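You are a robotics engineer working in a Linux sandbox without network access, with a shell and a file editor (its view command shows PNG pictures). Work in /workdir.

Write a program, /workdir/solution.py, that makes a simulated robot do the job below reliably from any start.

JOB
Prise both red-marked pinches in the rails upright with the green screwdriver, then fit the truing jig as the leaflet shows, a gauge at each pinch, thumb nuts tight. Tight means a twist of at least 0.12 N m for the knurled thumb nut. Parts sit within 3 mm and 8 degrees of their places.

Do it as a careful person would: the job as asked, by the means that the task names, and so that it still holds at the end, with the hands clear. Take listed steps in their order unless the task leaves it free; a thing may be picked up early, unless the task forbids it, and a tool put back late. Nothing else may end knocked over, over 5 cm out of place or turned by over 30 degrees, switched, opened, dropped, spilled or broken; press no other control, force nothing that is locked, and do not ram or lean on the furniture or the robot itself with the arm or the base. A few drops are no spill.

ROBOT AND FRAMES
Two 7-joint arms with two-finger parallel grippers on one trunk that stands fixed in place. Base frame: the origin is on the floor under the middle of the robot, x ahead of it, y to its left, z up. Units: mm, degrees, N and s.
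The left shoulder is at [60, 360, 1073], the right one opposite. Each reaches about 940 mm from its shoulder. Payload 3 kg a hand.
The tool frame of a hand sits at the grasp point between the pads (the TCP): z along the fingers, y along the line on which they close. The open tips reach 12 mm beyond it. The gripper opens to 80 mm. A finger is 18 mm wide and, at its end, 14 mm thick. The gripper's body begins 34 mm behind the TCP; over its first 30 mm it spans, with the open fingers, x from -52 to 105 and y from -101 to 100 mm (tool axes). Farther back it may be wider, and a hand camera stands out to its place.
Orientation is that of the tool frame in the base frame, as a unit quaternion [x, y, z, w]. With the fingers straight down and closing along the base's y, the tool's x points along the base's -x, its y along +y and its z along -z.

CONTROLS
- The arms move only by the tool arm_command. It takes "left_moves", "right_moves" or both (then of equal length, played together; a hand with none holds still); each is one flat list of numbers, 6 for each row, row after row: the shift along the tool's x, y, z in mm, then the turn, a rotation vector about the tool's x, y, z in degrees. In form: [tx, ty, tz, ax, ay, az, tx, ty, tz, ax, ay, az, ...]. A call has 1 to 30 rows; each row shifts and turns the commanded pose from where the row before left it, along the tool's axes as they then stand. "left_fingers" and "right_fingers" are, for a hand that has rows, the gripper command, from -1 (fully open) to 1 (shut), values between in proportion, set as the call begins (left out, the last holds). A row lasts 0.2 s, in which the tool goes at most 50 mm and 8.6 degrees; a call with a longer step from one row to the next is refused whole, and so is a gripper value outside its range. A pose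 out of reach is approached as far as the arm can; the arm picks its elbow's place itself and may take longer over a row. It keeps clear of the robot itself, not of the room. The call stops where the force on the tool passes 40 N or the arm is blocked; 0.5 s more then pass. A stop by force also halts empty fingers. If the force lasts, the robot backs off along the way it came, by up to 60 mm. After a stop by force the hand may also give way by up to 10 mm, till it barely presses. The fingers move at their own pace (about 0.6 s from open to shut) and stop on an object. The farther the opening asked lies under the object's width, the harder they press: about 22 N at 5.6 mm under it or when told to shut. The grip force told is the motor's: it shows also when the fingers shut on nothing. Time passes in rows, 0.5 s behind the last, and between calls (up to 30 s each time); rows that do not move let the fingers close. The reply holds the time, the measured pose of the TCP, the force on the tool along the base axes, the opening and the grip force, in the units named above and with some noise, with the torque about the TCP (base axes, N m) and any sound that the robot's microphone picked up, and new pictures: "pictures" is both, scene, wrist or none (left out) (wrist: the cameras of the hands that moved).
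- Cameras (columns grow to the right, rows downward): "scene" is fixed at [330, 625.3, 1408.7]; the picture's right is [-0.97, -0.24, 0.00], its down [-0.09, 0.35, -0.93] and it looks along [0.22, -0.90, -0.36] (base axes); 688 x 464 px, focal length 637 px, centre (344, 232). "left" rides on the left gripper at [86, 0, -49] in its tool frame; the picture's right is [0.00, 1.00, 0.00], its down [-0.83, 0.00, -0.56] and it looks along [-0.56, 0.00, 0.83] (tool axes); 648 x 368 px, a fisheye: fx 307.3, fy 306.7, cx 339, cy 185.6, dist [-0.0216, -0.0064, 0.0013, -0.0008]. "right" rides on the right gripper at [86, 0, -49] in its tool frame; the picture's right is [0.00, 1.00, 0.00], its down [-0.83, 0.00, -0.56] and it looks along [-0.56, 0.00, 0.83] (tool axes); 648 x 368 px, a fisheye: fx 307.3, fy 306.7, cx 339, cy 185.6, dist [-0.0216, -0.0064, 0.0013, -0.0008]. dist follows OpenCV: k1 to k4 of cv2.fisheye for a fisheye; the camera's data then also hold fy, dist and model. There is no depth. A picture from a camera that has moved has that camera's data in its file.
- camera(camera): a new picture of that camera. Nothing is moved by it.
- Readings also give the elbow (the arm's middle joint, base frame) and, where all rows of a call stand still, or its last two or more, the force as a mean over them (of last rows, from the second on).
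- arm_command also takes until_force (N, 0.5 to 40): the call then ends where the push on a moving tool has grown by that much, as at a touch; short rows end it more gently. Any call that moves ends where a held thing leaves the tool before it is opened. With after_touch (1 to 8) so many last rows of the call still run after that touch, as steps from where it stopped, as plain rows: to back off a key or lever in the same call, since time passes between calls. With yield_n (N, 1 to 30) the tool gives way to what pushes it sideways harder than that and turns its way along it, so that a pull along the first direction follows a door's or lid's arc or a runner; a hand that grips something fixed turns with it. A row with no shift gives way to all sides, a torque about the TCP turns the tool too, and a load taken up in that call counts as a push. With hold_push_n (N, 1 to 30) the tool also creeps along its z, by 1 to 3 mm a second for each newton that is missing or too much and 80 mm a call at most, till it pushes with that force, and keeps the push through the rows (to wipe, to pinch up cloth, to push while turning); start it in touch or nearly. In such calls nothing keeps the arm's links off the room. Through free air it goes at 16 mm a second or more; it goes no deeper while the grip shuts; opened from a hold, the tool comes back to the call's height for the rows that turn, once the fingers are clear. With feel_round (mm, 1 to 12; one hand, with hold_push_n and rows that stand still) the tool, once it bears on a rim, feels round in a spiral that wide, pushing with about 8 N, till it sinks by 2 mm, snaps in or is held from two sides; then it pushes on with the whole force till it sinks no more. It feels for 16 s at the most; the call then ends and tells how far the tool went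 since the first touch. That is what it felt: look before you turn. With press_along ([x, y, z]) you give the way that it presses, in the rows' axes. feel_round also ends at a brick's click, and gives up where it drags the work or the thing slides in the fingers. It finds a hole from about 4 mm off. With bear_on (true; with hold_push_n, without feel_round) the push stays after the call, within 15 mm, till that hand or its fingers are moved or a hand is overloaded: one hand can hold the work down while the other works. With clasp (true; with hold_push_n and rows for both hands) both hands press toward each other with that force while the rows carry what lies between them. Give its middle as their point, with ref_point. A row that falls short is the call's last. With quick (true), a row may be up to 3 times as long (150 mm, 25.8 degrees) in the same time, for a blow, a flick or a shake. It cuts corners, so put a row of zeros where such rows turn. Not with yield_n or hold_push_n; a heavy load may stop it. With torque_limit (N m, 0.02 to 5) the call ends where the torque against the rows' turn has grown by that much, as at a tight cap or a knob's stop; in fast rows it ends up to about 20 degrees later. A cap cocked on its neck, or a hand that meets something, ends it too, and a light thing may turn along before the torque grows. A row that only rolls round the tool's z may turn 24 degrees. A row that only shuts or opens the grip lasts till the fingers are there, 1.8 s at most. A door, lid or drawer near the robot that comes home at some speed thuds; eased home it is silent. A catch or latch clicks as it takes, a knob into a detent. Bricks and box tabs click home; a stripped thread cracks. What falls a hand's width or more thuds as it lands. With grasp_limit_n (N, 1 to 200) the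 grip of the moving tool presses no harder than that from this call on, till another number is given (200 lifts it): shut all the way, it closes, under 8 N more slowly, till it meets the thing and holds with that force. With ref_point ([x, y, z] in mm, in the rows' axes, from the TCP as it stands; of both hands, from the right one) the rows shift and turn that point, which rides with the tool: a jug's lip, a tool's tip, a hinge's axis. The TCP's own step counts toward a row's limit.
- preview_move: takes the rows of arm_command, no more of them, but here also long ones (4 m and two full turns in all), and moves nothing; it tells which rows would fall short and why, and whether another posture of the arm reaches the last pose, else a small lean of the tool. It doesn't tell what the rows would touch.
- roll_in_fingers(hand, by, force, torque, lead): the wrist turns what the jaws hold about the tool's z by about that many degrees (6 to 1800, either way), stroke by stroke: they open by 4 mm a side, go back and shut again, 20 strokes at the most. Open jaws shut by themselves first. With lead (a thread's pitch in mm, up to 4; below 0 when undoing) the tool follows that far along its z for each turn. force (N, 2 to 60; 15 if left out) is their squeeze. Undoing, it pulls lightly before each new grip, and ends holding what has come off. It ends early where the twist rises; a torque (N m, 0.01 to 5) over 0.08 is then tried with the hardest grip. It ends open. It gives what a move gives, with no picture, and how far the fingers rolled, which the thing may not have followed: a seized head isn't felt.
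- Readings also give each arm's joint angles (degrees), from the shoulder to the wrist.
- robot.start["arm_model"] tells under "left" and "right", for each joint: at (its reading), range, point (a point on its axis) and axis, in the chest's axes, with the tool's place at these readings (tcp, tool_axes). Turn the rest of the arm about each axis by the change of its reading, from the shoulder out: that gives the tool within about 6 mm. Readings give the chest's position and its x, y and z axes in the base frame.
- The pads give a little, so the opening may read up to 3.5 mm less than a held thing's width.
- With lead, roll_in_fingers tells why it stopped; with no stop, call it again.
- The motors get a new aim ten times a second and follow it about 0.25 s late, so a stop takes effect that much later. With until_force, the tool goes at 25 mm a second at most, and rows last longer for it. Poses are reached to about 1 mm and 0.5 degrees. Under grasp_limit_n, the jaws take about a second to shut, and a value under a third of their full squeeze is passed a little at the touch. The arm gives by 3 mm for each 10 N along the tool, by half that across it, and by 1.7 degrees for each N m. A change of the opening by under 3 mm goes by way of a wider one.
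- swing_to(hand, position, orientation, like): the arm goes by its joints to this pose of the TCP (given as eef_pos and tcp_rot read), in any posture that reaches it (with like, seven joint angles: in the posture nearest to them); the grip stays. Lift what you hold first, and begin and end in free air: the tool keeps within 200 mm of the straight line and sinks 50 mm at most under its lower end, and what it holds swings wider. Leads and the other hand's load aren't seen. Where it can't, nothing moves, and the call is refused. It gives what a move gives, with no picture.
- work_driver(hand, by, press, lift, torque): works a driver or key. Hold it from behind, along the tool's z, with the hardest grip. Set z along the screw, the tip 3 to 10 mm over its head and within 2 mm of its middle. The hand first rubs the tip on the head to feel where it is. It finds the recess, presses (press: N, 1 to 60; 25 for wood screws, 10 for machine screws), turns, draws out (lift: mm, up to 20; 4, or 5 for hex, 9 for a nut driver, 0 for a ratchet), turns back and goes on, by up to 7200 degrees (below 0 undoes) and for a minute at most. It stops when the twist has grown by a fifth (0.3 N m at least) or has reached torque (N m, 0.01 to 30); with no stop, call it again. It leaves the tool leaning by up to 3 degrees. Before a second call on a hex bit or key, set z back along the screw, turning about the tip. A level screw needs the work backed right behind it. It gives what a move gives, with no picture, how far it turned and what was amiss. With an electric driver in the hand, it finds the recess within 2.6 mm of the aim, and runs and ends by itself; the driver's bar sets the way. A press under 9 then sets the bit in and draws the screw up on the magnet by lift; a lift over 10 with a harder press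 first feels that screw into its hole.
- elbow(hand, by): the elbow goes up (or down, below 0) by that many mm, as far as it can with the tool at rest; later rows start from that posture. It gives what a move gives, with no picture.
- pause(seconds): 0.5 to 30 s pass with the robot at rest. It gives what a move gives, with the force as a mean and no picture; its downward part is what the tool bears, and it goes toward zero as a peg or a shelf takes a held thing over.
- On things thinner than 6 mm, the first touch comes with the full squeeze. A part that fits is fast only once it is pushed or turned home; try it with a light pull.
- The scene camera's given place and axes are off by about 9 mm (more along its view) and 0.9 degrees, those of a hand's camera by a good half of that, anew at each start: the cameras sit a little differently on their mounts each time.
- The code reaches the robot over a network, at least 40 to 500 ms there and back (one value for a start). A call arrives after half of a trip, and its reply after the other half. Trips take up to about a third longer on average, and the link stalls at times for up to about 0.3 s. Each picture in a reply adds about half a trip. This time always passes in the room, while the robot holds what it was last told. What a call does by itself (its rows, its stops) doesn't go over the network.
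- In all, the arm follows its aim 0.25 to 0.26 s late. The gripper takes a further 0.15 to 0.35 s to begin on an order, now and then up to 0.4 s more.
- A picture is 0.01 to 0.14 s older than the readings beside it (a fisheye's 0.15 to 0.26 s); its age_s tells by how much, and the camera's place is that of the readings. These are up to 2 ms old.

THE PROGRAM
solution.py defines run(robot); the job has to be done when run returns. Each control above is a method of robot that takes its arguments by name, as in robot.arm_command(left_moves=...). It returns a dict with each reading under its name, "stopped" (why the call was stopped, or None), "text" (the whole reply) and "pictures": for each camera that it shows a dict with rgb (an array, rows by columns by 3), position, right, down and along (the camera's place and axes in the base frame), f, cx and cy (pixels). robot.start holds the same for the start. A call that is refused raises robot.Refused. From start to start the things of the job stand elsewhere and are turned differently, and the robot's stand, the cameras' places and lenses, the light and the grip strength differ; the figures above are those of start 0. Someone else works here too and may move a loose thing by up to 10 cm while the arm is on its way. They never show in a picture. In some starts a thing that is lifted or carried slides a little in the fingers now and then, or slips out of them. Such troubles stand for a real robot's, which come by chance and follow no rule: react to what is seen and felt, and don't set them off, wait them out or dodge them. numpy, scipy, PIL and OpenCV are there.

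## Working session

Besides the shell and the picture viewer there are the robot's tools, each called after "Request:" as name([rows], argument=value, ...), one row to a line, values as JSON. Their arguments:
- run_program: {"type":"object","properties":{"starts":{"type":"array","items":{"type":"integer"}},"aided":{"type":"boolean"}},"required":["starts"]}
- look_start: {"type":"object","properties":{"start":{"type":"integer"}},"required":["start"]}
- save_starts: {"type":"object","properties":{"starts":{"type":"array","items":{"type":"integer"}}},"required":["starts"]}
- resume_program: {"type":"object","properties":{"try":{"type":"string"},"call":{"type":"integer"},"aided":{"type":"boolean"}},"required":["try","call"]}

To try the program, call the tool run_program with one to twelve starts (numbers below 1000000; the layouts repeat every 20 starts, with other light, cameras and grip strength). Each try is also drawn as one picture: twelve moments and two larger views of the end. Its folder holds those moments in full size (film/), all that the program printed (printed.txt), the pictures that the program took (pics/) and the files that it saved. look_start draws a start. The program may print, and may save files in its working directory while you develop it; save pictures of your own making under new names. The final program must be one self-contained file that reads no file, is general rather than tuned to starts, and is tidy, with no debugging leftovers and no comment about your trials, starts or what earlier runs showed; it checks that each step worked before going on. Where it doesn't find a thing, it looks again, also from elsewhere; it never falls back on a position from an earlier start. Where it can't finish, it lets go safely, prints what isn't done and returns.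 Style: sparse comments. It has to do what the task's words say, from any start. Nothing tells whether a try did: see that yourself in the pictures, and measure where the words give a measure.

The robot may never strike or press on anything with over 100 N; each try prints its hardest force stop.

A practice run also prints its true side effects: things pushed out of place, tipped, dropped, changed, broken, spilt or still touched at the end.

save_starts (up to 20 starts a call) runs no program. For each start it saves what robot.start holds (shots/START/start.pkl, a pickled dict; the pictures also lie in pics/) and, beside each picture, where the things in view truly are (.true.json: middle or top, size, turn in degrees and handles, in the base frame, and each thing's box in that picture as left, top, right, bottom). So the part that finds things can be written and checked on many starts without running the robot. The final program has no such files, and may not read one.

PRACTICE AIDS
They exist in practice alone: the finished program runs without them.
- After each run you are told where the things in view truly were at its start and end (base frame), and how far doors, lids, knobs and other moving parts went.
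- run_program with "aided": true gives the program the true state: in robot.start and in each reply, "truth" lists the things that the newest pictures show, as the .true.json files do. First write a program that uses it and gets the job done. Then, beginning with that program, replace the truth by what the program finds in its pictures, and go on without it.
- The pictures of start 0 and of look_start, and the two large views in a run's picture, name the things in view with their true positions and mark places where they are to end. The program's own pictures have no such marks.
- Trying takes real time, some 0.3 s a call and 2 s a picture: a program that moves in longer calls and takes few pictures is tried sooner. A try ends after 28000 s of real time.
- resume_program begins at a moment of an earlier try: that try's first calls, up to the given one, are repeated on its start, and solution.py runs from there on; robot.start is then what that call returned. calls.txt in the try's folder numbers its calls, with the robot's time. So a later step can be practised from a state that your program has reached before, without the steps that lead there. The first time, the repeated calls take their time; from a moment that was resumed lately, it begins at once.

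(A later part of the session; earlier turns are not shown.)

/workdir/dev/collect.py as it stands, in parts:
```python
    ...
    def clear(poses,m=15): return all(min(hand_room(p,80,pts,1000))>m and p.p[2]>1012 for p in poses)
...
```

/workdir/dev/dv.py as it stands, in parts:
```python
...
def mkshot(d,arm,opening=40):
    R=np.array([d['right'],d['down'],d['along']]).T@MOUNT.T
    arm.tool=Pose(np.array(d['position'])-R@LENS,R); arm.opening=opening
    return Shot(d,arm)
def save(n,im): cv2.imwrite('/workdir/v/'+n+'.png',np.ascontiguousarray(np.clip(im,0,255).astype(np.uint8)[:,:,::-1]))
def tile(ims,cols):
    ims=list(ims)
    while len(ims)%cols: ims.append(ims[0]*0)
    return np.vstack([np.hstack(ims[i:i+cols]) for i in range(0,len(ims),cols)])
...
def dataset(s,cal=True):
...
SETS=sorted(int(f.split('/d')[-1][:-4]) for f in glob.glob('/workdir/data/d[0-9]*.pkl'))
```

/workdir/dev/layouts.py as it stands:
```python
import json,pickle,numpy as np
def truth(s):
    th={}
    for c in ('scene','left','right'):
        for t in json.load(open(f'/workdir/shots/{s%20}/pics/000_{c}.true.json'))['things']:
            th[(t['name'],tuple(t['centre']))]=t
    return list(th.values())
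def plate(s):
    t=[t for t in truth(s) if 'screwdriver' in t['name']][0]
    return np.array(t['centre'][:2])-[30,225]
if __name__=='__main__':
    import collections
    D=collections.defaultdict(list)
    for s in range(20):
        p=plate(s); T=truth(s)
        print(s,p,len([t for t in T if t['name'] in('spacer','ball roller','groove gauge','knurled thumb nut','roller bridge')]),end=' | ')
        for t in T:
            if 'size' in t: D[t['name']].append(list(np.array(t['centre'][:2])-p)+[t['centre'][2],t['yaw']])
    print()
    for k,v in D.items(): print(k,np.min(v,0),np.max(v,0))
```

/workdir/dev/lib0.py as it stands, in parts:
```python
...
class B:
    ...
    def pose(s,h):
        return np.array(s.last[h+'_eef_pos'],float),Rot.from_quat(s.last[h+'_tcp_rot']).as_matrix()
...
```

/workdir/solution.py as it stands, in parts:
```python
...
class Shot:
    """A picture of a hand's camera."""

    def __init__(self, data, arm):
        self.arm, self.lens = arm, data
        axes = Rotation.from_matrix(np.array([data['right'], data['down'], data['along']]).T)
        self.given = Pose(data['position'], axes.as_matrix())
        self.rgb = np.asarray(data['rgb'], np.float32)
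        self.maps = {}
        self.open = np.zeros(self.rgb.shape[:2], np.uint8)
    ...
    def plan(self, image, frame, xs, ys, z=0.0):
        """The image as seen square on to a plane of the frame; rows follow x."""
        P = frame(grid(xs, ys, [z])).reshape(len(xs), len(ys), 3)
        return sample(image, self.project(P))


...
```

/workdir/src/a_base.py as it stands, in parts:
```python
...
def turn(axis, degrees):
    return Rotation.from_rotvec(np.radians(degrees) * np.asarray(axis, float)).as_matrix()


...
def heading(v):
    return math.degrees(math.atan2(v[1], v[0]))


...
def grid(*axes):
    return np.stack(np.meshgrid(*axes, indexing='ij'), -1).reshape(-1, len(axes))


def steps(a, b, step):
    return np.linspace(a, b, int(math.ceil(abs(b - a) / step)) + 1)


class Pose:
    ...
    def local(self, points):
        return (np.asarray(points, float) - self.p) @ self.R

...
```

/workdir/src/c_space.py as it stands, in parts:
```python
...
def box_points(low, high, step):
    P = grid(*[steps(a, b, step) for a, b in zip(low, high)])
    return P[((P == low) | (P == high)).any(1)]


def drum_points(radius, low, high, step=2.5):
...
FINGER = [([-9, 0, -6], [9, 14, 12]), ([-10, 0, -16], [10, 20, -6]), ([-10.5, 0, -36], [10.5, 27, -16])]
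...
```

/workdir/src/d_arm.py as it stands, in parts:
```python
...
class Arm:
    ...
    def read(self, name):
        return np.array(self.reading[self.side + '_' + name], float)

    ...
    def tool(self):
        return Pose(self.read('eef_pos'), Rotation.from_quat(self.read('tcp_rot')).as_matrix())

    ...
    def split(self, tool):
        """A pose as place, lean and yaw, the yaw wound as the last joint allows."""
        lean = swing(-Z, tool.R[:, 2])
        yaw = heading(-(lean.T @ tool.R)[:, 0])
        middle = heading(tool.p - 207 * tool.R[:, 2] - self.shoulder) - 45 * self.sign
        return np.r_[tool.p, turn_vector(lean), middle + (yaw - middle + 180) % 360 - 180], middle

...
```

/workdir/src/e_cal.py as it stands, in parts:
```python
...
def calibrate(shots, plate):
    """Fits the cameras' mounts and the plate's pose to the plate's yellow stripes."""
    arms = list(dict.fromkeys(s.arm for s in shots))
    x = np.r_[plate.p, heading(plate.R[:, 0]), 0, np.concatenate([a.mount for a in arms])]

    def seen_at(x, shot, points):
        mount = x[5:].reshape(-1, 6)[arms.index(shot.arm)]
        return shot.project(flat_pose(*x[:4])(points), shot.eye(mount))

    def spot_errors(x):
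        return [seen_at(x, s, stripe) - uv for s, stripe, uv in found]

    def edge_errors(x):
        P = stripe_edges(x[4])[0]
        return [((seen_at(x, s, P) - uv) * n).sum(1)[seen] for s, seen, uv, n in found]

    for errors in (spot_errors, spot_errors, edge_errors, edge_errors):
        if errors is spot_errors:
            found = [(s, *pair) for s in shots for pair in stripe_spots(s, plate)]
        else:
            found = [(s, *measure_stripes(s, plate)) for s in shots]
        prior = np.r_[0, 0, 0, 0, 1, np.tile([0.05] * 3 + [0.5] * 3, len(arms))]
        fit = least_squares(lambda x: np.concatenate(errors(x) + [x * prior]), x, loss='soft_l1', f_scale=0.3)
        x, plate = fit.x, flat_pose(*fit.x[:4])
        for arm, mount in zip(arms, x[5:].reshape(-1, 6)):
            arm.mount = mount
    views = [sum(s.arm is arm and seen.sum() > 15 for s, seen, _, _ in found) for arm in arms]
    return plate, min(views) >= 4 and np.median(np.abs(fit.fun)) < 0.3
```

View /workdir/v/a.png

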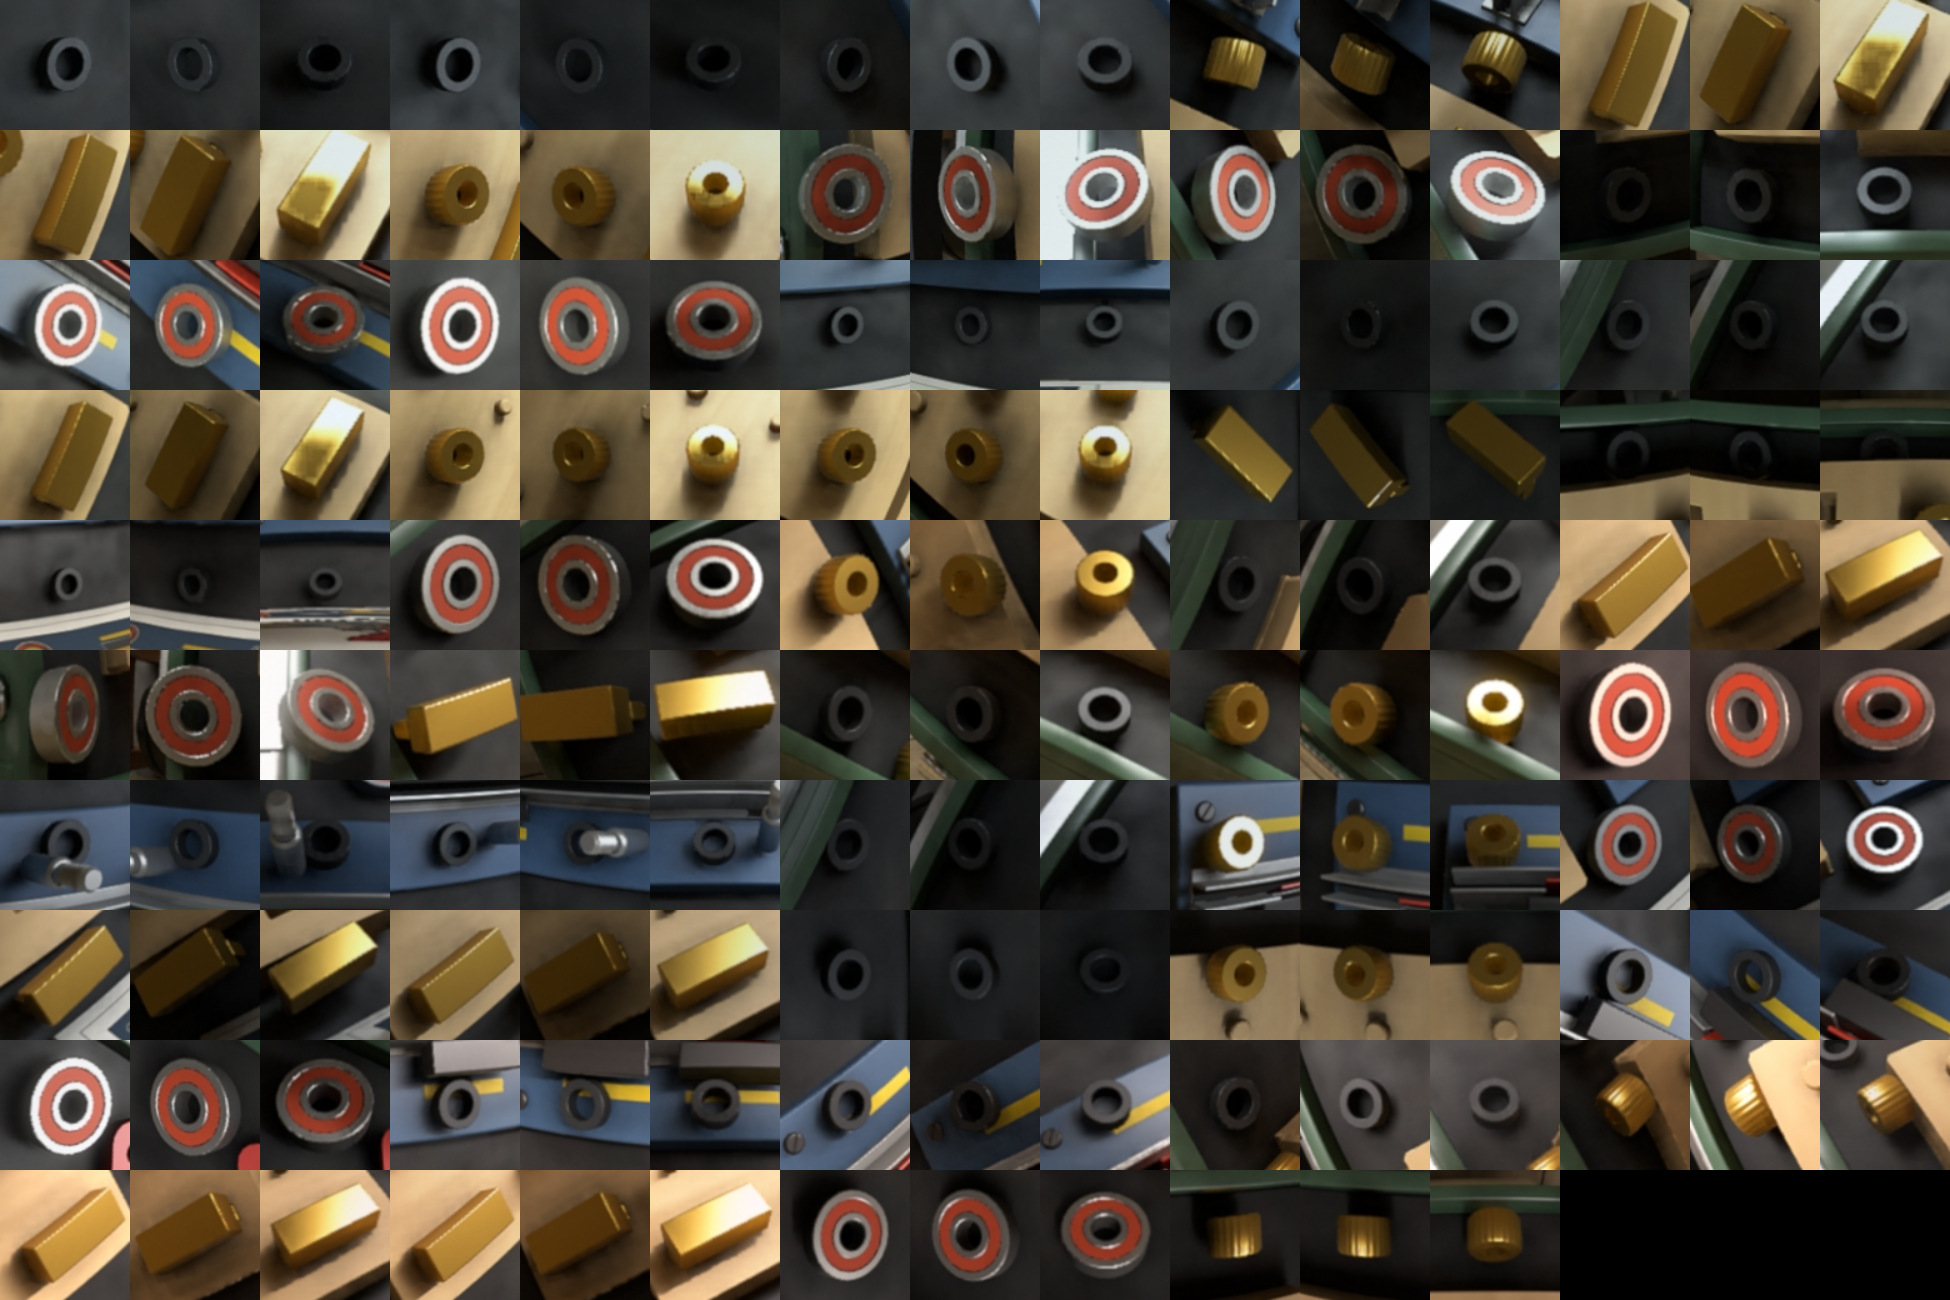

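```bash
cd /workdir; cat > src/b_shot.py <<'E'


# ---------------------------------------------------------------- pictures

def ramp(v, a, b):
    return np.clip((v - a) / (b - a), 0, 1)


def band(v, a, b, c, d):
    return ramp(v, a, b) * ramp(v, d, c)


# How well hue, saturation and value fit each colour.
COLOURS = {
    'red': lambda h, s, v: ramp(np.abs((h + 178) % 360 - 180), 22, 14) * ramp(s, 0.22, 0.38) * ramp(v, 25, 45),
    'brass': lambda h, s, v: np.maximum(band(h, 22, 30, 56, 66) * ramp(s, 0.72 - v / 1500, 0.84 - v / 1500),
                                        0.8 * ramp(v, 240, 252)) * ramp(v, 15, 30),
    'wood': lambda h, s, v: band(h, 15, 25, 48, 58) * band(s, 0.12, 0.25, 0.68, 0.85) * ramp(v, 40, 70),
    'green': lambda h, s, v: band(h, 65, 85, 160, 180) * ramp(s, 0.1, 0.22) * ramp(v, 12, 25),
    'blue': lambda h, s, v: band(h, 185, 200, 230, 245) * ramp(s, 0.18, 0.32) * ramp(v, 25, 45),
    'white': lambda h, s, v: ramp(s, 0.38, 0.26) * ramp(v, 70, 120),
    'steel': lambda h, s, v: ramp(s, 0.5, 0.3) * ramp(v, 25, 60),
    'black': lambda h, s, v: ramp(s * v, 34, 18) * ramp(v, 170, 120),
}


def sample(image, uv):
    flat = np.asarray(uv, np.float32).reshape(-1, 2)
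    padded = np.zeros((len(flat) // 512 + 1, 512, 2), np.float32)
    padded.reshape(-1, 2)[:len(flat)] = flat
    values = cv2.remap(image, padded, None, cv2.INTER_LINEAR).reshape(-1, *image.shape[2:])
    return values[:len(flat)].reshape(*np.shape(uv)[:-1], *image.shape[2:]).astype(np.float32)


class Shot:
    """A picture of a hand's camera."""

    def __init__(self, data, arm):
        self.arm, self.lens, self.rgb = arm, data, np.asarray(data['rgb'], np.uint8)
        self.tool, self.opening = arm.tool, arm.opening
        axes = Rotation.from_matrix(np.array([data['right'], data['down'], data['along']]).T)
        self.given = Pose(data['position'], axes.as_matrix())
        self.remount()

    def mounted(self, mount):
        return self.given @ Pose(mount[:3], turn(mount[3:], 1))

    def remount(self):
        c = self.lens
        self.eye, self.maps = self.mounted(self.arm.mount), {}
        self.open = np.zeros(self.rgb.shape[:2], np.uint8)
        cv2.circle(self.open, (round(c['cx']), round(c['cy'])), round(1.03 * c['f']), 1, -1)
        self.open[[0, -1]] = self.open[:, [0, -1]] = 0
        for (low, high), side in itertools.product(FINGER, (-1, 1)):
            P = box_points(np.array(low) - 1.0, np.array(high) + 1.0, 9) + Y * self.opening / 2
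            outline = self.project(self.tool(P * [1, side, 1]))
            cv2.fillConvexPoly(self.open, cv2.convexHull(outline.astype(np.int32)), 0)

    def project(self, points, eye=None):
        return self.pixels((eye or self.eye).local(points))

    def pixels(self, Q):
        c, k = self.lens, [float(v) for v in self.lens['dist']]
        r = np.sqrt(Q[..., 0] ** 2 + Q[..., 1] ** 2 + 1e-9)
        t = np.arctan2(r, Q[..., 2])
        t2 = np.minimum(t * t, 2.0)
        s = t * (1 + t2 * (k[0] + t2 * (k[1] + t2 * (k[2] + t2 * k[3])))) / r
        return np.stack([c['cx'] + c['f'] * s * Q[..., 0], c['cy'] + c['fy'] * s * Q[..., 1]], -1)

    def shows(self, points):
        return sample(self.open, self.project(points)) > 0

    def plan(self, image, frame, xs, ys, z=0.0):
        """The image as seen square on to a plane of the frame; rows follow x."""
        return sample(image, self.project(frame(grid(xs, ys, [z]))).reshape(len(xs), len(ys), 2))

    def colour(self, name):
        if name not in self.maps:
            hsv = cv2.cvtColor(cv2.GaussianBlur(self.rgb.astype(np.float32), (0, 0), 0.6), cv2.COLOR_RGB2HSV)
            self.maps[name] = np.uint8(255 * COLOURS[name](*cv2.split(hsv)) * self.open)
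        return self.maps[name]

    def edges(self, blur=0):
        """Edges of any contrast, as the cosine and sine of twice their normal's angle."""
        if blur not in self.maps:
            if blur:
                self.maps[blur] = cv2.GaussianBlur(self.edges(), (0, 0), blur) * math.hypot(1, blur)
            else:
                image = cv2.GaussianBlur(self.rgb.astype(np.float32), (0, 0), 0.7)
                gx, gy = cv2.Scharr(image, -1, 1, 0) / 32, cv2.Scharr(image, -1, 0, 1) / 32
                xx, xy, yy = (gx * gx).mean(2), (gx * gy).mean(2), (gy * gy).mean(2)
                level = cv2.dilate(xx + yy, np.ones((5, 5), np.uint8)) + (0.6 + 0.012 * image.mean(2)) ** 2
                self.maps[0] = np.dstack([xx - yy, 2 * xy]) * (self.open / level)[..., None]
        return self.maps[blur]
E
python - <<'E'
s=open('/workdir/src/e_cal.py').read()
s=s.replace("shot.eye(mount)","shot.mounted(mount)").replace("""            arm.mount = mount
""","""            arm.mount = mount
        for shot in shots:
            shot.remount()
""").replace("np.tile([0.05] * 3","np.tile([0.03] * 3")
open('/workdir/src/e_cal.py','w').write(s)
E
cat > src/f_shape.py <<'E'


# ---------------------------------------------------------------- shapes and their fit to pictures

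class Shape:
    """Samples of a thing's edges (point, tangent, two face normals, rounded) and coloured faces."""

    def __init__(self):
        self.lines = np.zeros((0, 13), np.float32)
        self.faces = {}

    def line(self, P, T, A, B, rounded=False):
        rows = np.hstack([*np.broadcast_arrays(P, T, A, B), np.full((len(P), 1), rounded)])
        self.lines = np.vstack([self.lines, rows]).astype(np.float32)

    def face(self, colour, P, N, weight=1.0):
        rows = np.hstack([*np.broadcast_arrays(P, N), np.full((len(P), 1), weight)])
        self.faces[colour] = np.vstack([self.faces.get(colour, rows[:0]), rows]).astype(np.float32)

    def circle(self, radius, z, up, count, middle=(0, 0), outer=False):
        out = spokes(count)
        self.line(out * radius + [*middle, z], np.cross(Z, out), Z * up, out if outer else Z * up)

    def drum(self, radius, low, high, count, colour):
        out = spokes(count)
        for z, up in ((low, -1), (high, 1)):
            self.circle(radius, z, up, count, outer=True)
        for z in (0.7 * low + 0.3 * high, 0.3 * low + 0.7 * high):
            self.line(out * radius + Z * z, Z, out @ turn(Z, 180 / count), out @ turn(Z, -180 / count), True)
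        self.face(colour, out[::2] * radius + Z * (low + high) / 2, out[::2])

    def box(self, low, high, step, colour, hidden=None, paint=None):
        """A box, less its side whose normal is hidden; paint is the spacing of its colour samples."""
        bounds, E = np.array([low, high], float), np.eye(3)
        inner = lambda k, gap: (lambda v: (v[1:] + v[:-1]) / 2)(steps(*bounds[:, k], gap))
        sides = [(k, s, E[k] * (2 * s - 1)) for k in range(3) for s in (0, 1)]
        sides = [side for side in sides if hidden is None or side[2] @ hidden < 1]
        for (i, s, A), (j, t, B) in itertools.combinations(sides, 2):
            if i != j:
                k = 3 - i - j
                self.line(E[i] * bounds[s, i] + E[j] * bounds[t, j] + np.outer(inner(k, step), E[k]), E[k], A, B)
        for i, s, N in sides:
            self.face(colour, grid(*[[bounds[s, i]] if k == i else inner(k, paint or 2 * step) for k in range(3)]), N)

    def fit(self, p, R, shots, blur=0):
        """For each pose, how well edges and colours agree with the shots, each from 0 to 1."""
        totals = np.zeros((4, len(p)))
        P, T, A, B, rounded = np.split(self.lines, [3, 6, 9, 12], axis=1)
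        for shot in shots:
            Q = (shot.eye.R.T @ R).astype(np.float32)
            t = shot.eye.local(p).astype(np.float32)
            eye = -np.einsum('hi,hij->hj', t, Q)
            facing = lambda P, N: eye @ N.T - (P * N).sum(1) > 0
            moved = lambda V: (Q.reshape(-1, 3) @ V.T).reshape(len(p), 3, -1).transpose(0, 2, 1)
            a, b = facing(P, A), facing(P, B)
            h, k = np.nonzero(np.where(rounded.T > 0, a ^ b, a | b))
            points = moved(P)[h, k] + t[h]
            uv = shot.pixels(points)
            dx, dy = (shot.pixels(points + 0.5 * moved(T)[h, k]) - uv).T
            c, s = sample(shot.edges(blur), uv).T
            length = dx * dx + dy * dy + 1e-9
            weight = np.sqrt(length)
            totals[0] += np.bincount(h, weight * (c * (dy * dy - dx * dx) - 2 * s * dx * dy) / length, len(p))
            totals[1] += np.bincount(h, weight, len(p))
            for colour, rows in self.faces.items():
                h, k = np.nonzero(facing(rows[:, :3], rows[:, 3:6]))
                value = sample(shot.colour(colour), shot.pixels(moved(rows[:, :3])[h, k] + t[h])) / 255
                totals[2] += np.bincount(h, value * rows[k, 6], len(p))
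                totals[3] += np.bincount(h, np.maximum(rows[k, 6], 0), len(p))
        return totals[0] / (totals[1] + 1e-6), totals[2] / (totals[3] + 1e-6)

    def score(self, p, R, shots, blur=0):
        parts = [self.fit(p[i:i + 1500], R[i:i + 1500], shots, blur) for i in range(0, len(p), 1500)]
        edge, colour = np.hstack(parts)
        return edge + 0.6 * (colour - 1)

    def refine(self, pose, shots, spread, blurs=(2, 2, 1, 1, 1, 0, 0, 0, 0, 0), count=120):
        """Climbs from the pose to a better one; spread is the first step in x, y, z and their angles."""
        random = np.random.default_rng(0)
        mean, scatter = np.zeros(6), np.diag(np.square(spread, dtype=float))
        poses = lambda D: (pose.p + D[:, :3], Rotation.from_rotvec(np.radians(D[:, 3:])).as_matrix() @ pose.R)
        for blur in blurs:
            D = random.multivariate_normal(np.zeros(6), scatter, count)
            best = D[np.argsort(-self.score(*poses(mean + D), shots, blur))[:count // 8]]
            mean, scatter = mean + best.mean(0), 0.3 * scatter + 0.7 * best.T @ best / len(best)
        p, R = poses(mean[None])
        return self.score(p, R, shots)[0], Pose(p[0], R[0])

    def search(self, places, turns, shots, spread, tries=3, blur=2):
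        """The best fit that grows from any of the places in any of the turns."""
        p, R = np.repeat(places, len(turns), 0), np.tile(turns, (len(places), 1, 1))
        scores = self.score(p, R, shots, blur).reshape(len(places), len(turns))
        starts = [Pose(places[scores[:, k].argmax()], turns[k]) for k in np.argsort(-scores.max(0))[:tries]]
        fits = [self.refine(s, shots, spread, (blur, 2, 1, 1, 0), 80) for s in starts]
        return self.refine(max(fits, key=lambda f: f[0])[1], shots, np.array(spread) / 3, (1, 0, 0, 0, 0, 0))


def spokes(count):
    a = np.arange(count) * 2 * np.pi / count
    return np.c_[np.cos(a), np.sin(a), np.zeros(count)]


def yaw_turns(angles):
    return np.array([turn(Z, a) for a in angles])
E
cat > dev/t5.py <<'E'
from dv import *
# tray walls: fit offset and height of each rim from the edges of its top
for s in (20,23,31):
    S,plate,T=dataset(s); V=[x for x in S if x.tag in('sur','cal','over')]
    for name,ax,c0,rng_ in(('near',0,-145,(-330,290)),('far',0,305,(-340,-250)),('right',1,-355,(-130,280)),('left',1,315,(-130,280))):
        t=np.linspace(*rng_,60); out=[]
        cs=np.arange(c0-12,c0+12,.5); zs=np.arange(-14,16,1.); M=np.zeros((len(zs),len(cs)))
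        for x in V:
            for i,z in enumerate(zs):
                P=np.zeros((len(cs),60,3)); P[...,ax]=cs[:,None]; P[...,1-ax]=t; P[...,2]=z
                d=np.eye(3)[ax]*1.
                g=lambda P:sample(x.colour('green'),x.project(plate(P)))/255
                M[i]+=(g(P+d)-g(P-d)).mean(1)
        i,j=np.unravel_index(M.argmax(),M.shape); k,l=np.unravel_index(M.argmin(),M.shape)
        print(s,name,'rise',cs[j],zs[i],M.max().round(1),'fall',cs[l],zs[k],M.min().round(1))
S,plate,T=dataset(31); V=[x for x in S if x.tag[0]=='close' and x.tag[2][1]<-340]
save('a',tile([np.rot90(x.rgb,2) for x in V[:6]],3))
E
cd dev; python t5.py
```

```text
20 near rise -153.0 0.0 1.6 fall -134.5 -5.0 -2.3
20 far rise 293.0 -5.0 0.4 fall 298.0 5.0 -0.7
20 right rise -357.5 -5.0 3.4 fall -347.0 -14.0 -3.3
20 left rise 311.0 -11.0 1.3 fall 319.0 -4.0 -1.3
23 near rise -152.0 -4.0 1.8 fall -141.5 -11.0 -2.5
23 far rise 300.5 1.0 0.7 fall 302.0 15.0 -0.6
23 right rise -362.5 4.0 1.9 fall -353.5 -7.0 -1.8
23 left rise 306.0 -7.0 0.9 fall 315.5 1.0 -1.2
31 near rise -154.5 -12.0 1.6 fall -137.5 -8.0 -1.9
31 far rise 301.5 -14.0 0.4 fall 294.0 15.0 -0.4
31 right rise -358.5 -13.0 2.8 fall -347.5 -12.0 -1.8
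31 left rise 318.5 -13.0 0.8 fall 326.5 -2.0 -1.0
```

View /workdir/v/a.png

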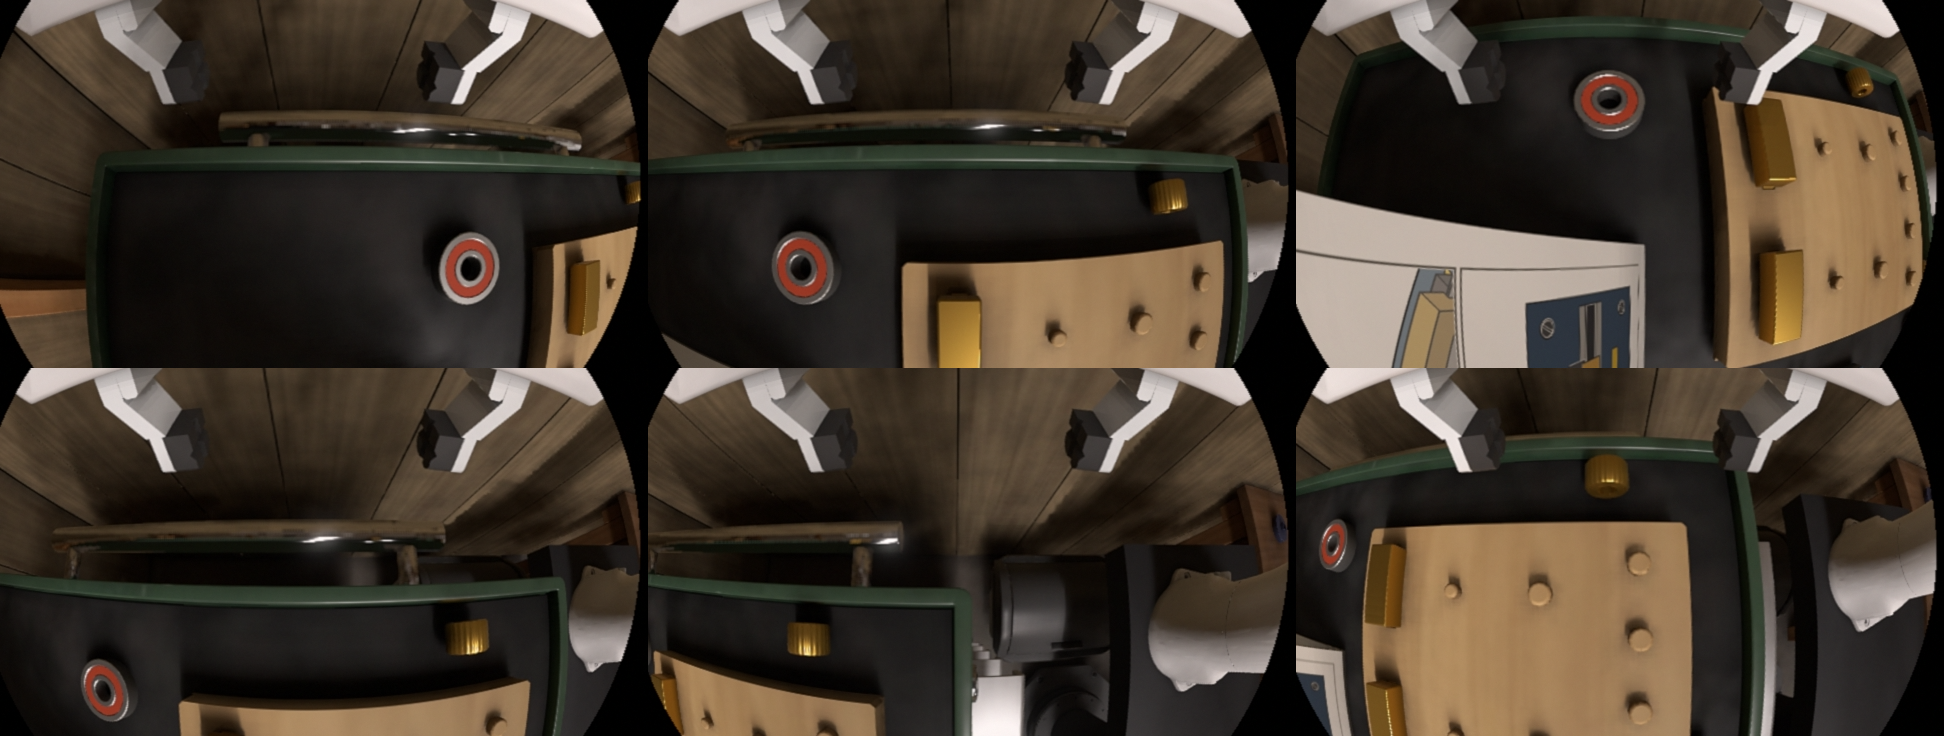

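```bash
cd /workdir; cat > src/g_things.py <<'E'


# ---------------------------------------------------------------- the things of the job
# The plate's frame has its origin on top of the plate, midway between the studs, and y along the rails.

MAT = -12.0
RAIL_TOP = 18.0
STUD_TOP = 47.0
STUDS = np.array([[-23.0, 0, 0], [23.0, 0, 0]])
PINCH = 85.0
BOARD = np.array([85.0, 68.0, 19.0])
TRAY = np.array([222.0, 332.0, 14.0])
POST = np.array([20.0, 20.0, 98.0])
DRIVER_LENGTH, SHAFT_LENGTH = 205.0, 90.0


def halo(shape, colour, half, z, gap, step):
    """Samples round a rectangle where its colour should have ended."""
    P = box_points([-half[0] - gap, -half[1] - gap, z], [half[0] + gap, half[1] + gap, z], step)
    shape.face(colour, P[(np.abs(P[:, :2]) > half[:2]).any(1)], Z, -1)


def plate_shape():
    shape = Shape()
    shape.box([-45, -140, MAT], [45, 140, 0], 25, 'blue', -Z, 300)
    shape.faces.clear()
    shape.face('blue', grid([-37, 37], steps(-130, 130, 20), [0]), Z)
    halo(shape, 'blue', np.array([45, 140]), MAT, 14, 30)
    return shape


def board_shape():
    shape = Shape()
    shape.box(BOARD * [-1, -1, 0], BOARD, 12, 'wood', -Z, 25)
    halo(shape, 'wood', BOARD, BOARD[2], 20, 30)
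    return shape


def tray_shape():
    shape = Shape()
    for k, s in itertools.product((0, 1), (-1, 1)):
        out, along = np.eye(3)[k] * s, np.eye(3)[1 - k]
        P = out * TRAY[k] + np.outer(steps(-TRAY[1 - k], TRAY[1 - k], 15), along)
        shape.line(P, along, -out, -out)
        shape.line(P + 8 * out + (TRAY[2] - 2) * Z, along, Z, Z)
        shape.face('green', P + 4 * out + TRAY[2] * Z, Z)
    return shape


def leaflet_sheet(up, across):
    u = grid(up, across)
    return np.c_[u[:, 0] * 193 / 328, u[:, 1], u[:, 0] * 265 / 328]


def leaflet_shape():
    """The sheet on its easel; the origin is the middle of its foot."""
    shape, rise = Shape(), leaflet_sheet([1.0], [0.0])[0]
    front = np.cross(rise, Y)
    shape.line(leaflet_sheet([2.0], steps(-205, 205, 15)), Y, Z, Z)
    shape.line(leaflet_sheet(steps(10, 150, 15), [-210, 210]), rise, front, front)
    shape.face('white', leaflet_sheet([6.0], steps(-200, 200, 20)), front)
    shape.face('white', leaflet_sheet(steps(10, 130, 20), [-205, 205]), front)
    shape.face('white', leaflet_sheet([0.0], steps(-200, 200, 20)) - 12 * X, Z, -1)
    shape.face('white', leaflet_sheet(steps(0, 40, 8), [-225, 225]), Z, -1)
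    return shape


def handle_on(shape, z):
    for low, high in ((45, 70), (70, 105)):
        out = spokes(8) @ turn(Z, 22.5)
        for level in steps(low + 5, high - 5, 10):
            shape.line(out * 15 + Z * (z + level), Z, out @ turn(Z, 22.5), out @ turn(Z, -22.5), True)
    for level in (15, 40, 65, 90, 105):
        shape.face('green', spokes(8) * 11 + Z * (z + level), spokes(8))


def stand_shape():
    """The stand with the screwdriver in it; the origin is on the mat."""
    shape = Shape()
    shape.box(POST * [-1, -1, 0] + 6 * Z, POST, 10, 'wood', -Z)
    handle_on(shape, POST[2])
    return shape


class Kind:
    """A kind of part. Its frame lies in the middle of what the fingers grip, with z up when it is fitted."""

    def __init__(self, name, count, half, colour, hole=0.0):
        self.name, self.count, self.half, self.colour, self.hole = name, count, np.array(half, float), colour, hole
        self.round = half[0] == half[1]
        self.shape = Shape()
        x, y, z = half
        if self.round:
            self.shape.drum(x, -z, z, 24, colour)
            for up in (-1, 1):
                self.shape.circle(hole, z * up, up, 16)
            self.cloud = drum_points(x, -z, z)
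        else:
            self.cloud = box_points(-self.half, self.half, 2.5)

    def paint_ends(self, colour, radius):
        for up in (-1, 1):
            self.shape.face(colour, spokes(12) * radius + Z * up * self.half[2], Z * up)


def make_kinds():
    spacer = Kind('spacer', 4, (10, 10, 4), 'black', 6.25)
    spacer.paint_ends('black', 8.1)

    nut = Kind('thumb nut', 2, (11, 11, 7.5), 'brass', 4.3)
    nut.paint_ends('brass', 7.7)

    roller = Kind('roller', 2, (17.5, 17.5, 5.5), 'steel', 6.25)
    roller.paint_ends('red', 11.8)
    roller.paint_ends('red', 12.2)
    for radius, up in itertools.product((9.2, 14.5), (-1, 1)):
        roller.shape.circle(radius, 5.5 * up, up, 20)

    gauge = Kind('gauge', 2, (20, 8, 7), 'brass')
    gauge.shape.box(-gauge.half, gauge.half, 4, 'brass')
    tongue = Shape()
    tongue.box([-20, -3, -20], [20, 3, -7], 5, 'brass', Z)
    for rows in (tongue.lines[:, 6:9], tongue.lines[:, 9:12], tongue.faces['brass'][:, 3:6]):
        rows[:, 2] -= 1.2
    gauge.shape.lines = np.vstack([gauge.shape.lines, tongue.lines])
    gauge.shape.face('brass', tongue.faces['brass'][:, :3], tongue.faces['brass'][:, 3:6])
    gauge.cloud = np.vstack([gauge.cloud, box_points([-20, -3, -20], [20, 3, -7], 2.5)])

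    bridge = Kind('bridge', 1, (36, 12, 4.5), 'red')
    for up, side in itertools.product((-1, 1), (-1, 1)):
        bridge.shape.line(grid(steps(-27, 27, 4), [12 * side], [4.5 * up]), X, Z * up, Y * side)
        bridge.shape.line(grid([36 * side], [-3, 0, 3], [4.5 * up]), Y, Z * up, X * side)
        bridge.shape.circle(4.4, 4.5 * up, up, 12, (23 * side, 0))
        bridge.shape.face('red', grid([-32, -14, -5, 5, 14, 32], [6 * side], [4.5 * up]), Z * up)
        bridge.shape.face('red', grid(up * np.array([6, 18]), [12 * side], [0]), Y * side)
    return spacer, roller, nut, gauge, bridge


KINDS = SPACER, ROLLER, NUT, GAUGE, BRIDGE = make_kinds()


class Part:
    def __init__(self, kind, pose, score=0.0):
        self.kind, self.pose, self.score, self.fitted = kind, pose, score, False

    def points(self):
        return self.pose(self.kind.cloud)
E
cat > dev/t6.py <<'E'
from dv import *
def draw(shot,shape,pose,im=None):
    im=shot.rgb.copy() if im is None else im
    L=shape.lines; eye=pose.local(shot.eye.p); a=((eye-L[:,:3])*L[:,6:9]).sum(1)>0; b=((eye-L[:,:3])*L[:,9:12]).sum(1)>0
    v=np.where(L[:,12]>0,a^b,a|b); return shot.project(pose(L[v,:3]))
def crop(shot,shape,pose,size=104,k=2,centre=None):
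    u=shot.project(pose.p if centre is None else centre); im=cv2.resize(cv2.getRectSubPix(shot.rgb,(size,size),tuple(map(float,u))),None,fx=k,fy=k,interpolation=cv2.INTER_CUBIC)
    im=(255*(im/255.)**.7).astype(np.uint8)
    for q in draw(shot,shape,pose): 
        c=((q-u+(size-1)/2+.5)*k-.5); cv2.circle(im,(int(c[0]*16),int(c[1]*16)),12,(0,255,255),-1,cv2.LINE_AA,4)
    return np.rot90(im,2)
if __name__=='__main__':
  ims=[]
  for s in SETS:
    S,o,T=dataset(s,False); V=[x for x in S if x.tag=='over']; t=time.time()
    sc,plate=plate_shape().search(grid(steps(300,750,15),steps(-300,250,15),[930,970,1010]),yaw_turns([-30,-15,0,15,30]),V,[8,8,15,0,0,6])
    t1=time.time()-t
    sl,lf=leaflet_shape().search(plate(grid(steps(50,230,8),steps(-150,150,12),[MAT])),plate.R@yaw_turns([-20,-10,-5,0,5,10,20]),V,[6,10,0,0,0,3])
    ss,st=stand_shape().search(plate(grid(steps(-140,300,8),steps(-350,320,8),[MAT])),plate.R[None],V,[5,5,0,0,0,5])
    g=lambda n:[t for t in T+S[0].truth+S[1].truth if n in t['name']][0]
    tl=g('leaflet')
    print(s,'plate',round(sc,2),plate.p-o.p,round(heading(plate.R[:,0]),1),'leaf',round(sl,2),lf([96.5,0,0])[:2]-tl['centre'][:2],round(heading(lf.R[:,0])-90-tl['yaw'],1),'stand',round(ss,2),st.p-o([30,225,-12]),round(t1,1),round(time.time()-t,1))
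    S,plate,T=dataset(s); V=[x for x in S if x.tag in('over','sur','cal')]; t=time.time()
    W=[x for x in S if x.tag in('over','sur')]
    sl,lf=leaflet_shape().refine(Pose([*lf.p[:2],plate.p[2]+MAT],lf.R),W,[4,4,0,0,0,1])
    ss,st=stand_shape().refine(Pose([*st.p[:2],plate.p[2]+MAT],st.R),[x for x in S if x.tag=='sd'],[4,4,0,0,0,3])
    sb,bd=board_shape().search(plate(grid(steps(-80,220,10),steps(-300,250,10),[MAT])),plate.R@yaw_turns([-20,-10,0,10,20]),S[:1],[5,5,0,0,0,4])
    sb,bd=board_shape().refine(bd,[x for x in W if x.shows(bd.p)],[2,2,0,0,0,1])
    sy,ty=tray_shape().search(plate(grid(steps(0,160,5),steps(-100,60,5),[MAT])),plate.R[None],S[:2],[3,3,0,0,0,1])
    sy,ty=tray_shape().refine(ty,W,[2,2,0,0,0,.3])
    tb=g('board')
    print('   leaf',round(sl,2),lf([96.5,0,0])[:2]-tl['centre'][:2],round(heading(lf.R[:,0])-90-tl['yaw'],1),'stand',round(ss,2),st.p-o([30,225,-12]),round(heading(st.R[:,0]),1),'board',round(sb,2),bd.p[:2]-tb['centre'][:2],round(heading(bd.R[:,0])-90-tb['yaw'],1),'tray',round(sy,2),plate.local(ty.p)[:2],round(heading(ty.R[:,0]),1),round(time.time()-t,1))
    if s in(20,23): ims+=[crop(x,stand_shape(),st,280,1.5,st.p+100*Z) for x in S if x.tag=='sd']
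  save('a',tile(ims,3))
E
cd dev; python t6.py
```

```text
20 plate 0.04 [-2.96  1.79 -7.64] 0.1 leaf 0.07 [-1.94 -4.23] -0.0 stand 0.29 [11.68  6.52 -7.64] 0.5 1.0Traceback (most recent call last):
  File "/workdir/dev/t6.py", line 28, in <module>
    sb,bd=board_shape().refine(bd,[x for x in W if x.shows(bd.p)],[2,2,0,0,0,1])
                                                   ~~~~~~~^^^^^^
  File "/workdir/src/b_shot.py", line 71, in shows
    return sample(self.open, self.project(points)) > 0
           ~~~~~~^^^^^^^^^^^^^^^^^^^^^^^^^^^^^^^^^
  File "/workdir/src/b_shot.py", line 32, in sample
    return values[:len(flat)].reshape(*np.shape(uv)[:-1], *image.shape[2:]).astype(np.float32)
           ~~~~~~~~~~~~~~~~~~~~~~~~~~^^^^^^^^^^^^^^^^^^^^^^^^^^^^^^^^^^^^^^
TypeError: reshape() takes exactly 1 argument (0 given)
```

View /workdir/v/a.png

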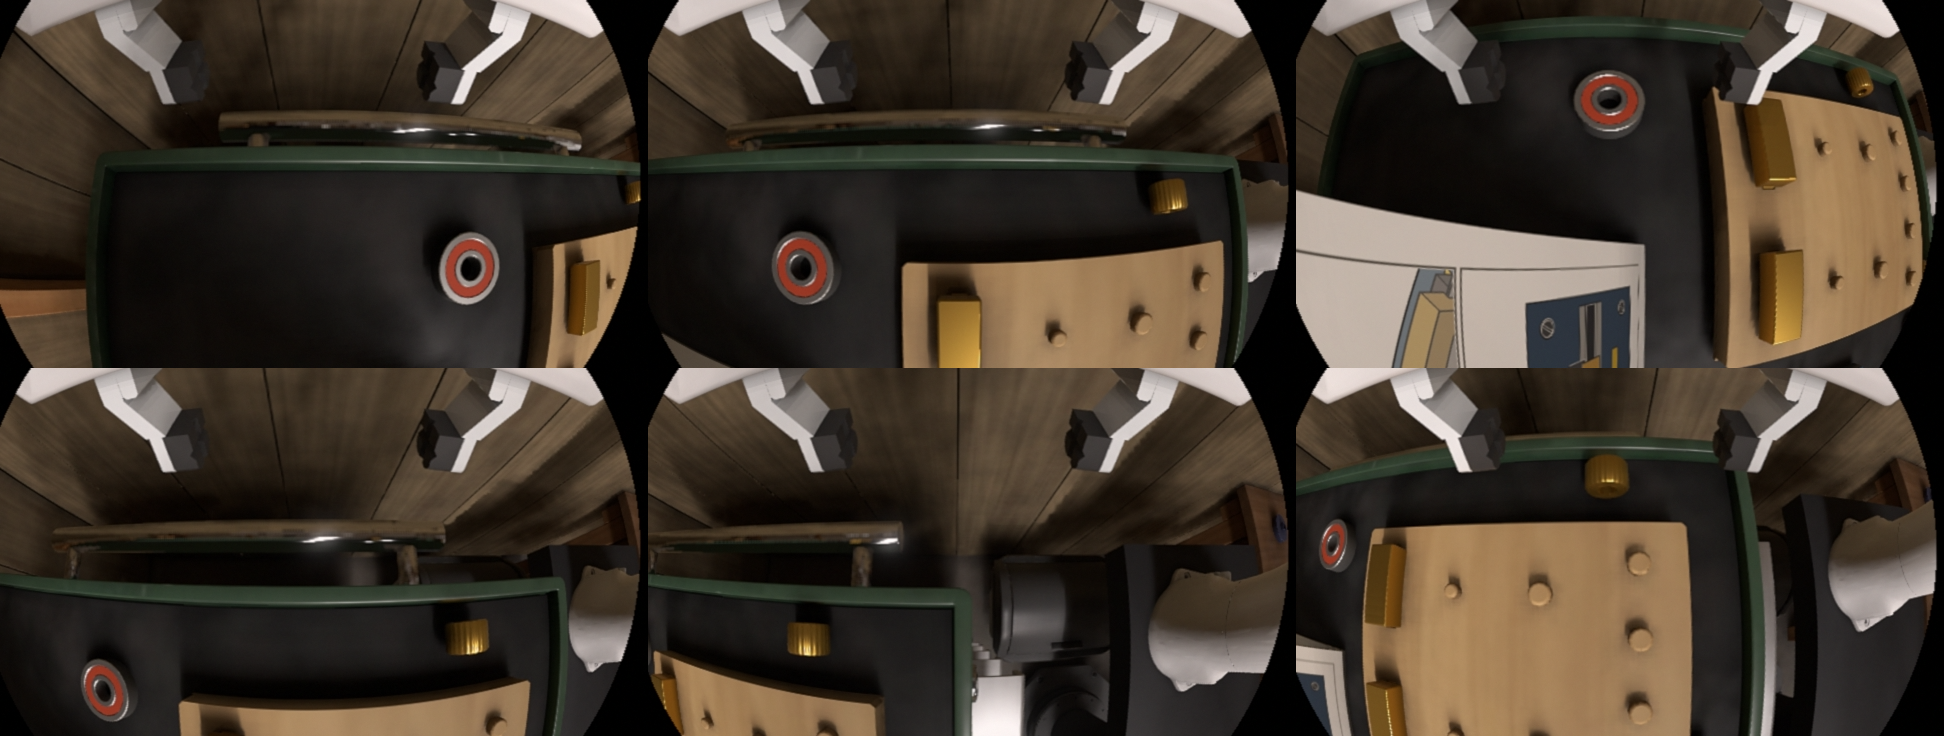

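```bash
cd /workdir; sed -i 's/reshape(\*np.shape(uv)\[:-1\], \*image.shape\[2:\]).astype/reshape(np.shape(uv)[:-1] + image.shape[2:]).astype/' src/b_shot.py; cd dev; python t6.py
```

```text
20 plate 0.04 [-2.96  1.79 -7.64] 0.1 leaf 0.07 [-1.94 -4.23] -0.0 stand 0.29 [11.68  6.52 -7.64] 0.8 1.5
   leaf -0.23 [ 4.11 -1.29] 0.3 stand 0.3 [-0.06 -0.83  0.31] -9.6 board 0.14 [4.06 2.88] -0.1 tray -0.41 [ 78.15 -16.09] -0.1 4.0
21 plate 0.38 [ 1.68  1.29 -0.22] 0.0 leaf 0.29 [4.71 5.37] 0.5 stand 0.1 [-4.54  6.16 -0.22] 0.5 1.0
   leaf -0.07 [3.34 8.88] 0.6 stand 0.17 [-2.35  5.1   0.02] -3.8 board 0.08 [1.61 0.31] 0.8 tray -0.34 [ 78.03 -22.27] 0.1 2.6
22 plate 0.18 [-4.13  0.92  8.96] -0.7 leaf 0.17 [-4.09  2.99] -0.4 stand 0.26 [-1.17 -2.57  8.96] 0.7 1.1
   leaf -0.12 [ 1.07 -4.08] 0.2 stand 0.24 [ 0.04 -0.37  0.19] -8.6 board 0.02 [-3.55  2.44] 0.5 tray -0.39 [ 76.43 -21.27] -0.5 3.5
23 plate 0.52 [-2.41 -1.45 -2.96] -0.0 leaf 0.38 [-0.9   1.22] 0.3 stand 0.16 [ 1.96  1.32 -2.96] 0.5 0.9
   leaf 0.0 [0.48 3.79] 0.1 stand 0.25 [-0.87 -1.56  0.16] -11.2 board 0.19 [-0.    2.59] 0.3 tray -0.36 [ 78.41 -20.51] -0.1 2.2
25 plate 0.63 [-1.77 -1.5   3.81] 0.5 leaf 0.3 [0.57 1.  ] 1.2 stand 0.24 [-6.95 -4.59  3.81] 0.5 0.9
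   leaf -0.16 [-1.4   1.79] -0.1 stand 0.2 [-0.47 -2.12  0.18] -2.4 board 0.13 [-2.31  1.74] 1.0 tray -0.35 [ 79.9  -19.18] -0.1 2.9
26 plate 0.52 [-11.07  -0.82   2.91] 0.1 leaf 0.53 [-10.29   3.12] 0.2 stand 0.13 [-8.15  1.88  2.91] 0.5 0.9
   leaf -0.29 [-9.44  2.29] -0.0 stand 0.28 [-1.26  0.71 -0.16] -2.0 board 0.05 [-9.19 -4.41] -0.6 tray -0.38 [ 74.42 -19.62] 0.1 2.0
27 plate 0.42 [-5.78 -2.85  0.12] -1.2 leaf 0.34 [-3.28 -2.05] 0.2 stand 0.21 [-5.75 -2.3   0.12] 0.5 1.0
   leaf -0.04 [ 6.78 -3.8 ] -0.2 stand 0.23 [ 3.57 -3.95  0.08] -4.3 board 0.13 [ 7.12 -0.66] 0.0 tray -0.41 [ 83.84 -31.06] 0.0 2.2
28 plate 0.28 [  4.35   0.07 -11.66] -0.4 leaf 0.27 [15.11  4.65] -0.7 stand 0.16 [  5.18   2.14 -11.66] 0.5 1.0
   leaf -0.09 [-0.4  -0.59] 0.1 stand 0.21 [ 0.28 -0.21  0.  ] -6.6 board 0.09 [1.3  3.34] -0.2 tray -0.43 [ 84.91 -19.03] -0.3 2.3
30 plate 0.39 [ 1.92 -3.7  -3.1 ] -0.7 leaf 0.49 [ 4.89 -3.75] 0.1 stand 0.32 [11.72  0.43 -3.1 ] 0.5 1.0
   leaf -0.09 [-2.   -0.74] -0.8 stand 0.17 [ 0.77 -1.58  0.25] -4.7 board 0.09 [0.98 8.09] -0.8 tray -0.41 [ 80.07 -24.87] -0.6 2.4
31 plate 0.46 [-4.5   5.99 -1.64] 0.3 leaf 0.72 [-3.52 -1.67] -0.2 stand 0.42 [ 2.82  8.25 -1.64] 0.5 0.9
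   leaf -0.09 [ 6.32 -1.4 ] 0.0 stand 0.23 [-2.35  4.36  0.16] -4.4 board 0.0 [-2.93  8.07] 1.5 tray -0.43 [ 74.16 -16.92] 0.3 2.5
```

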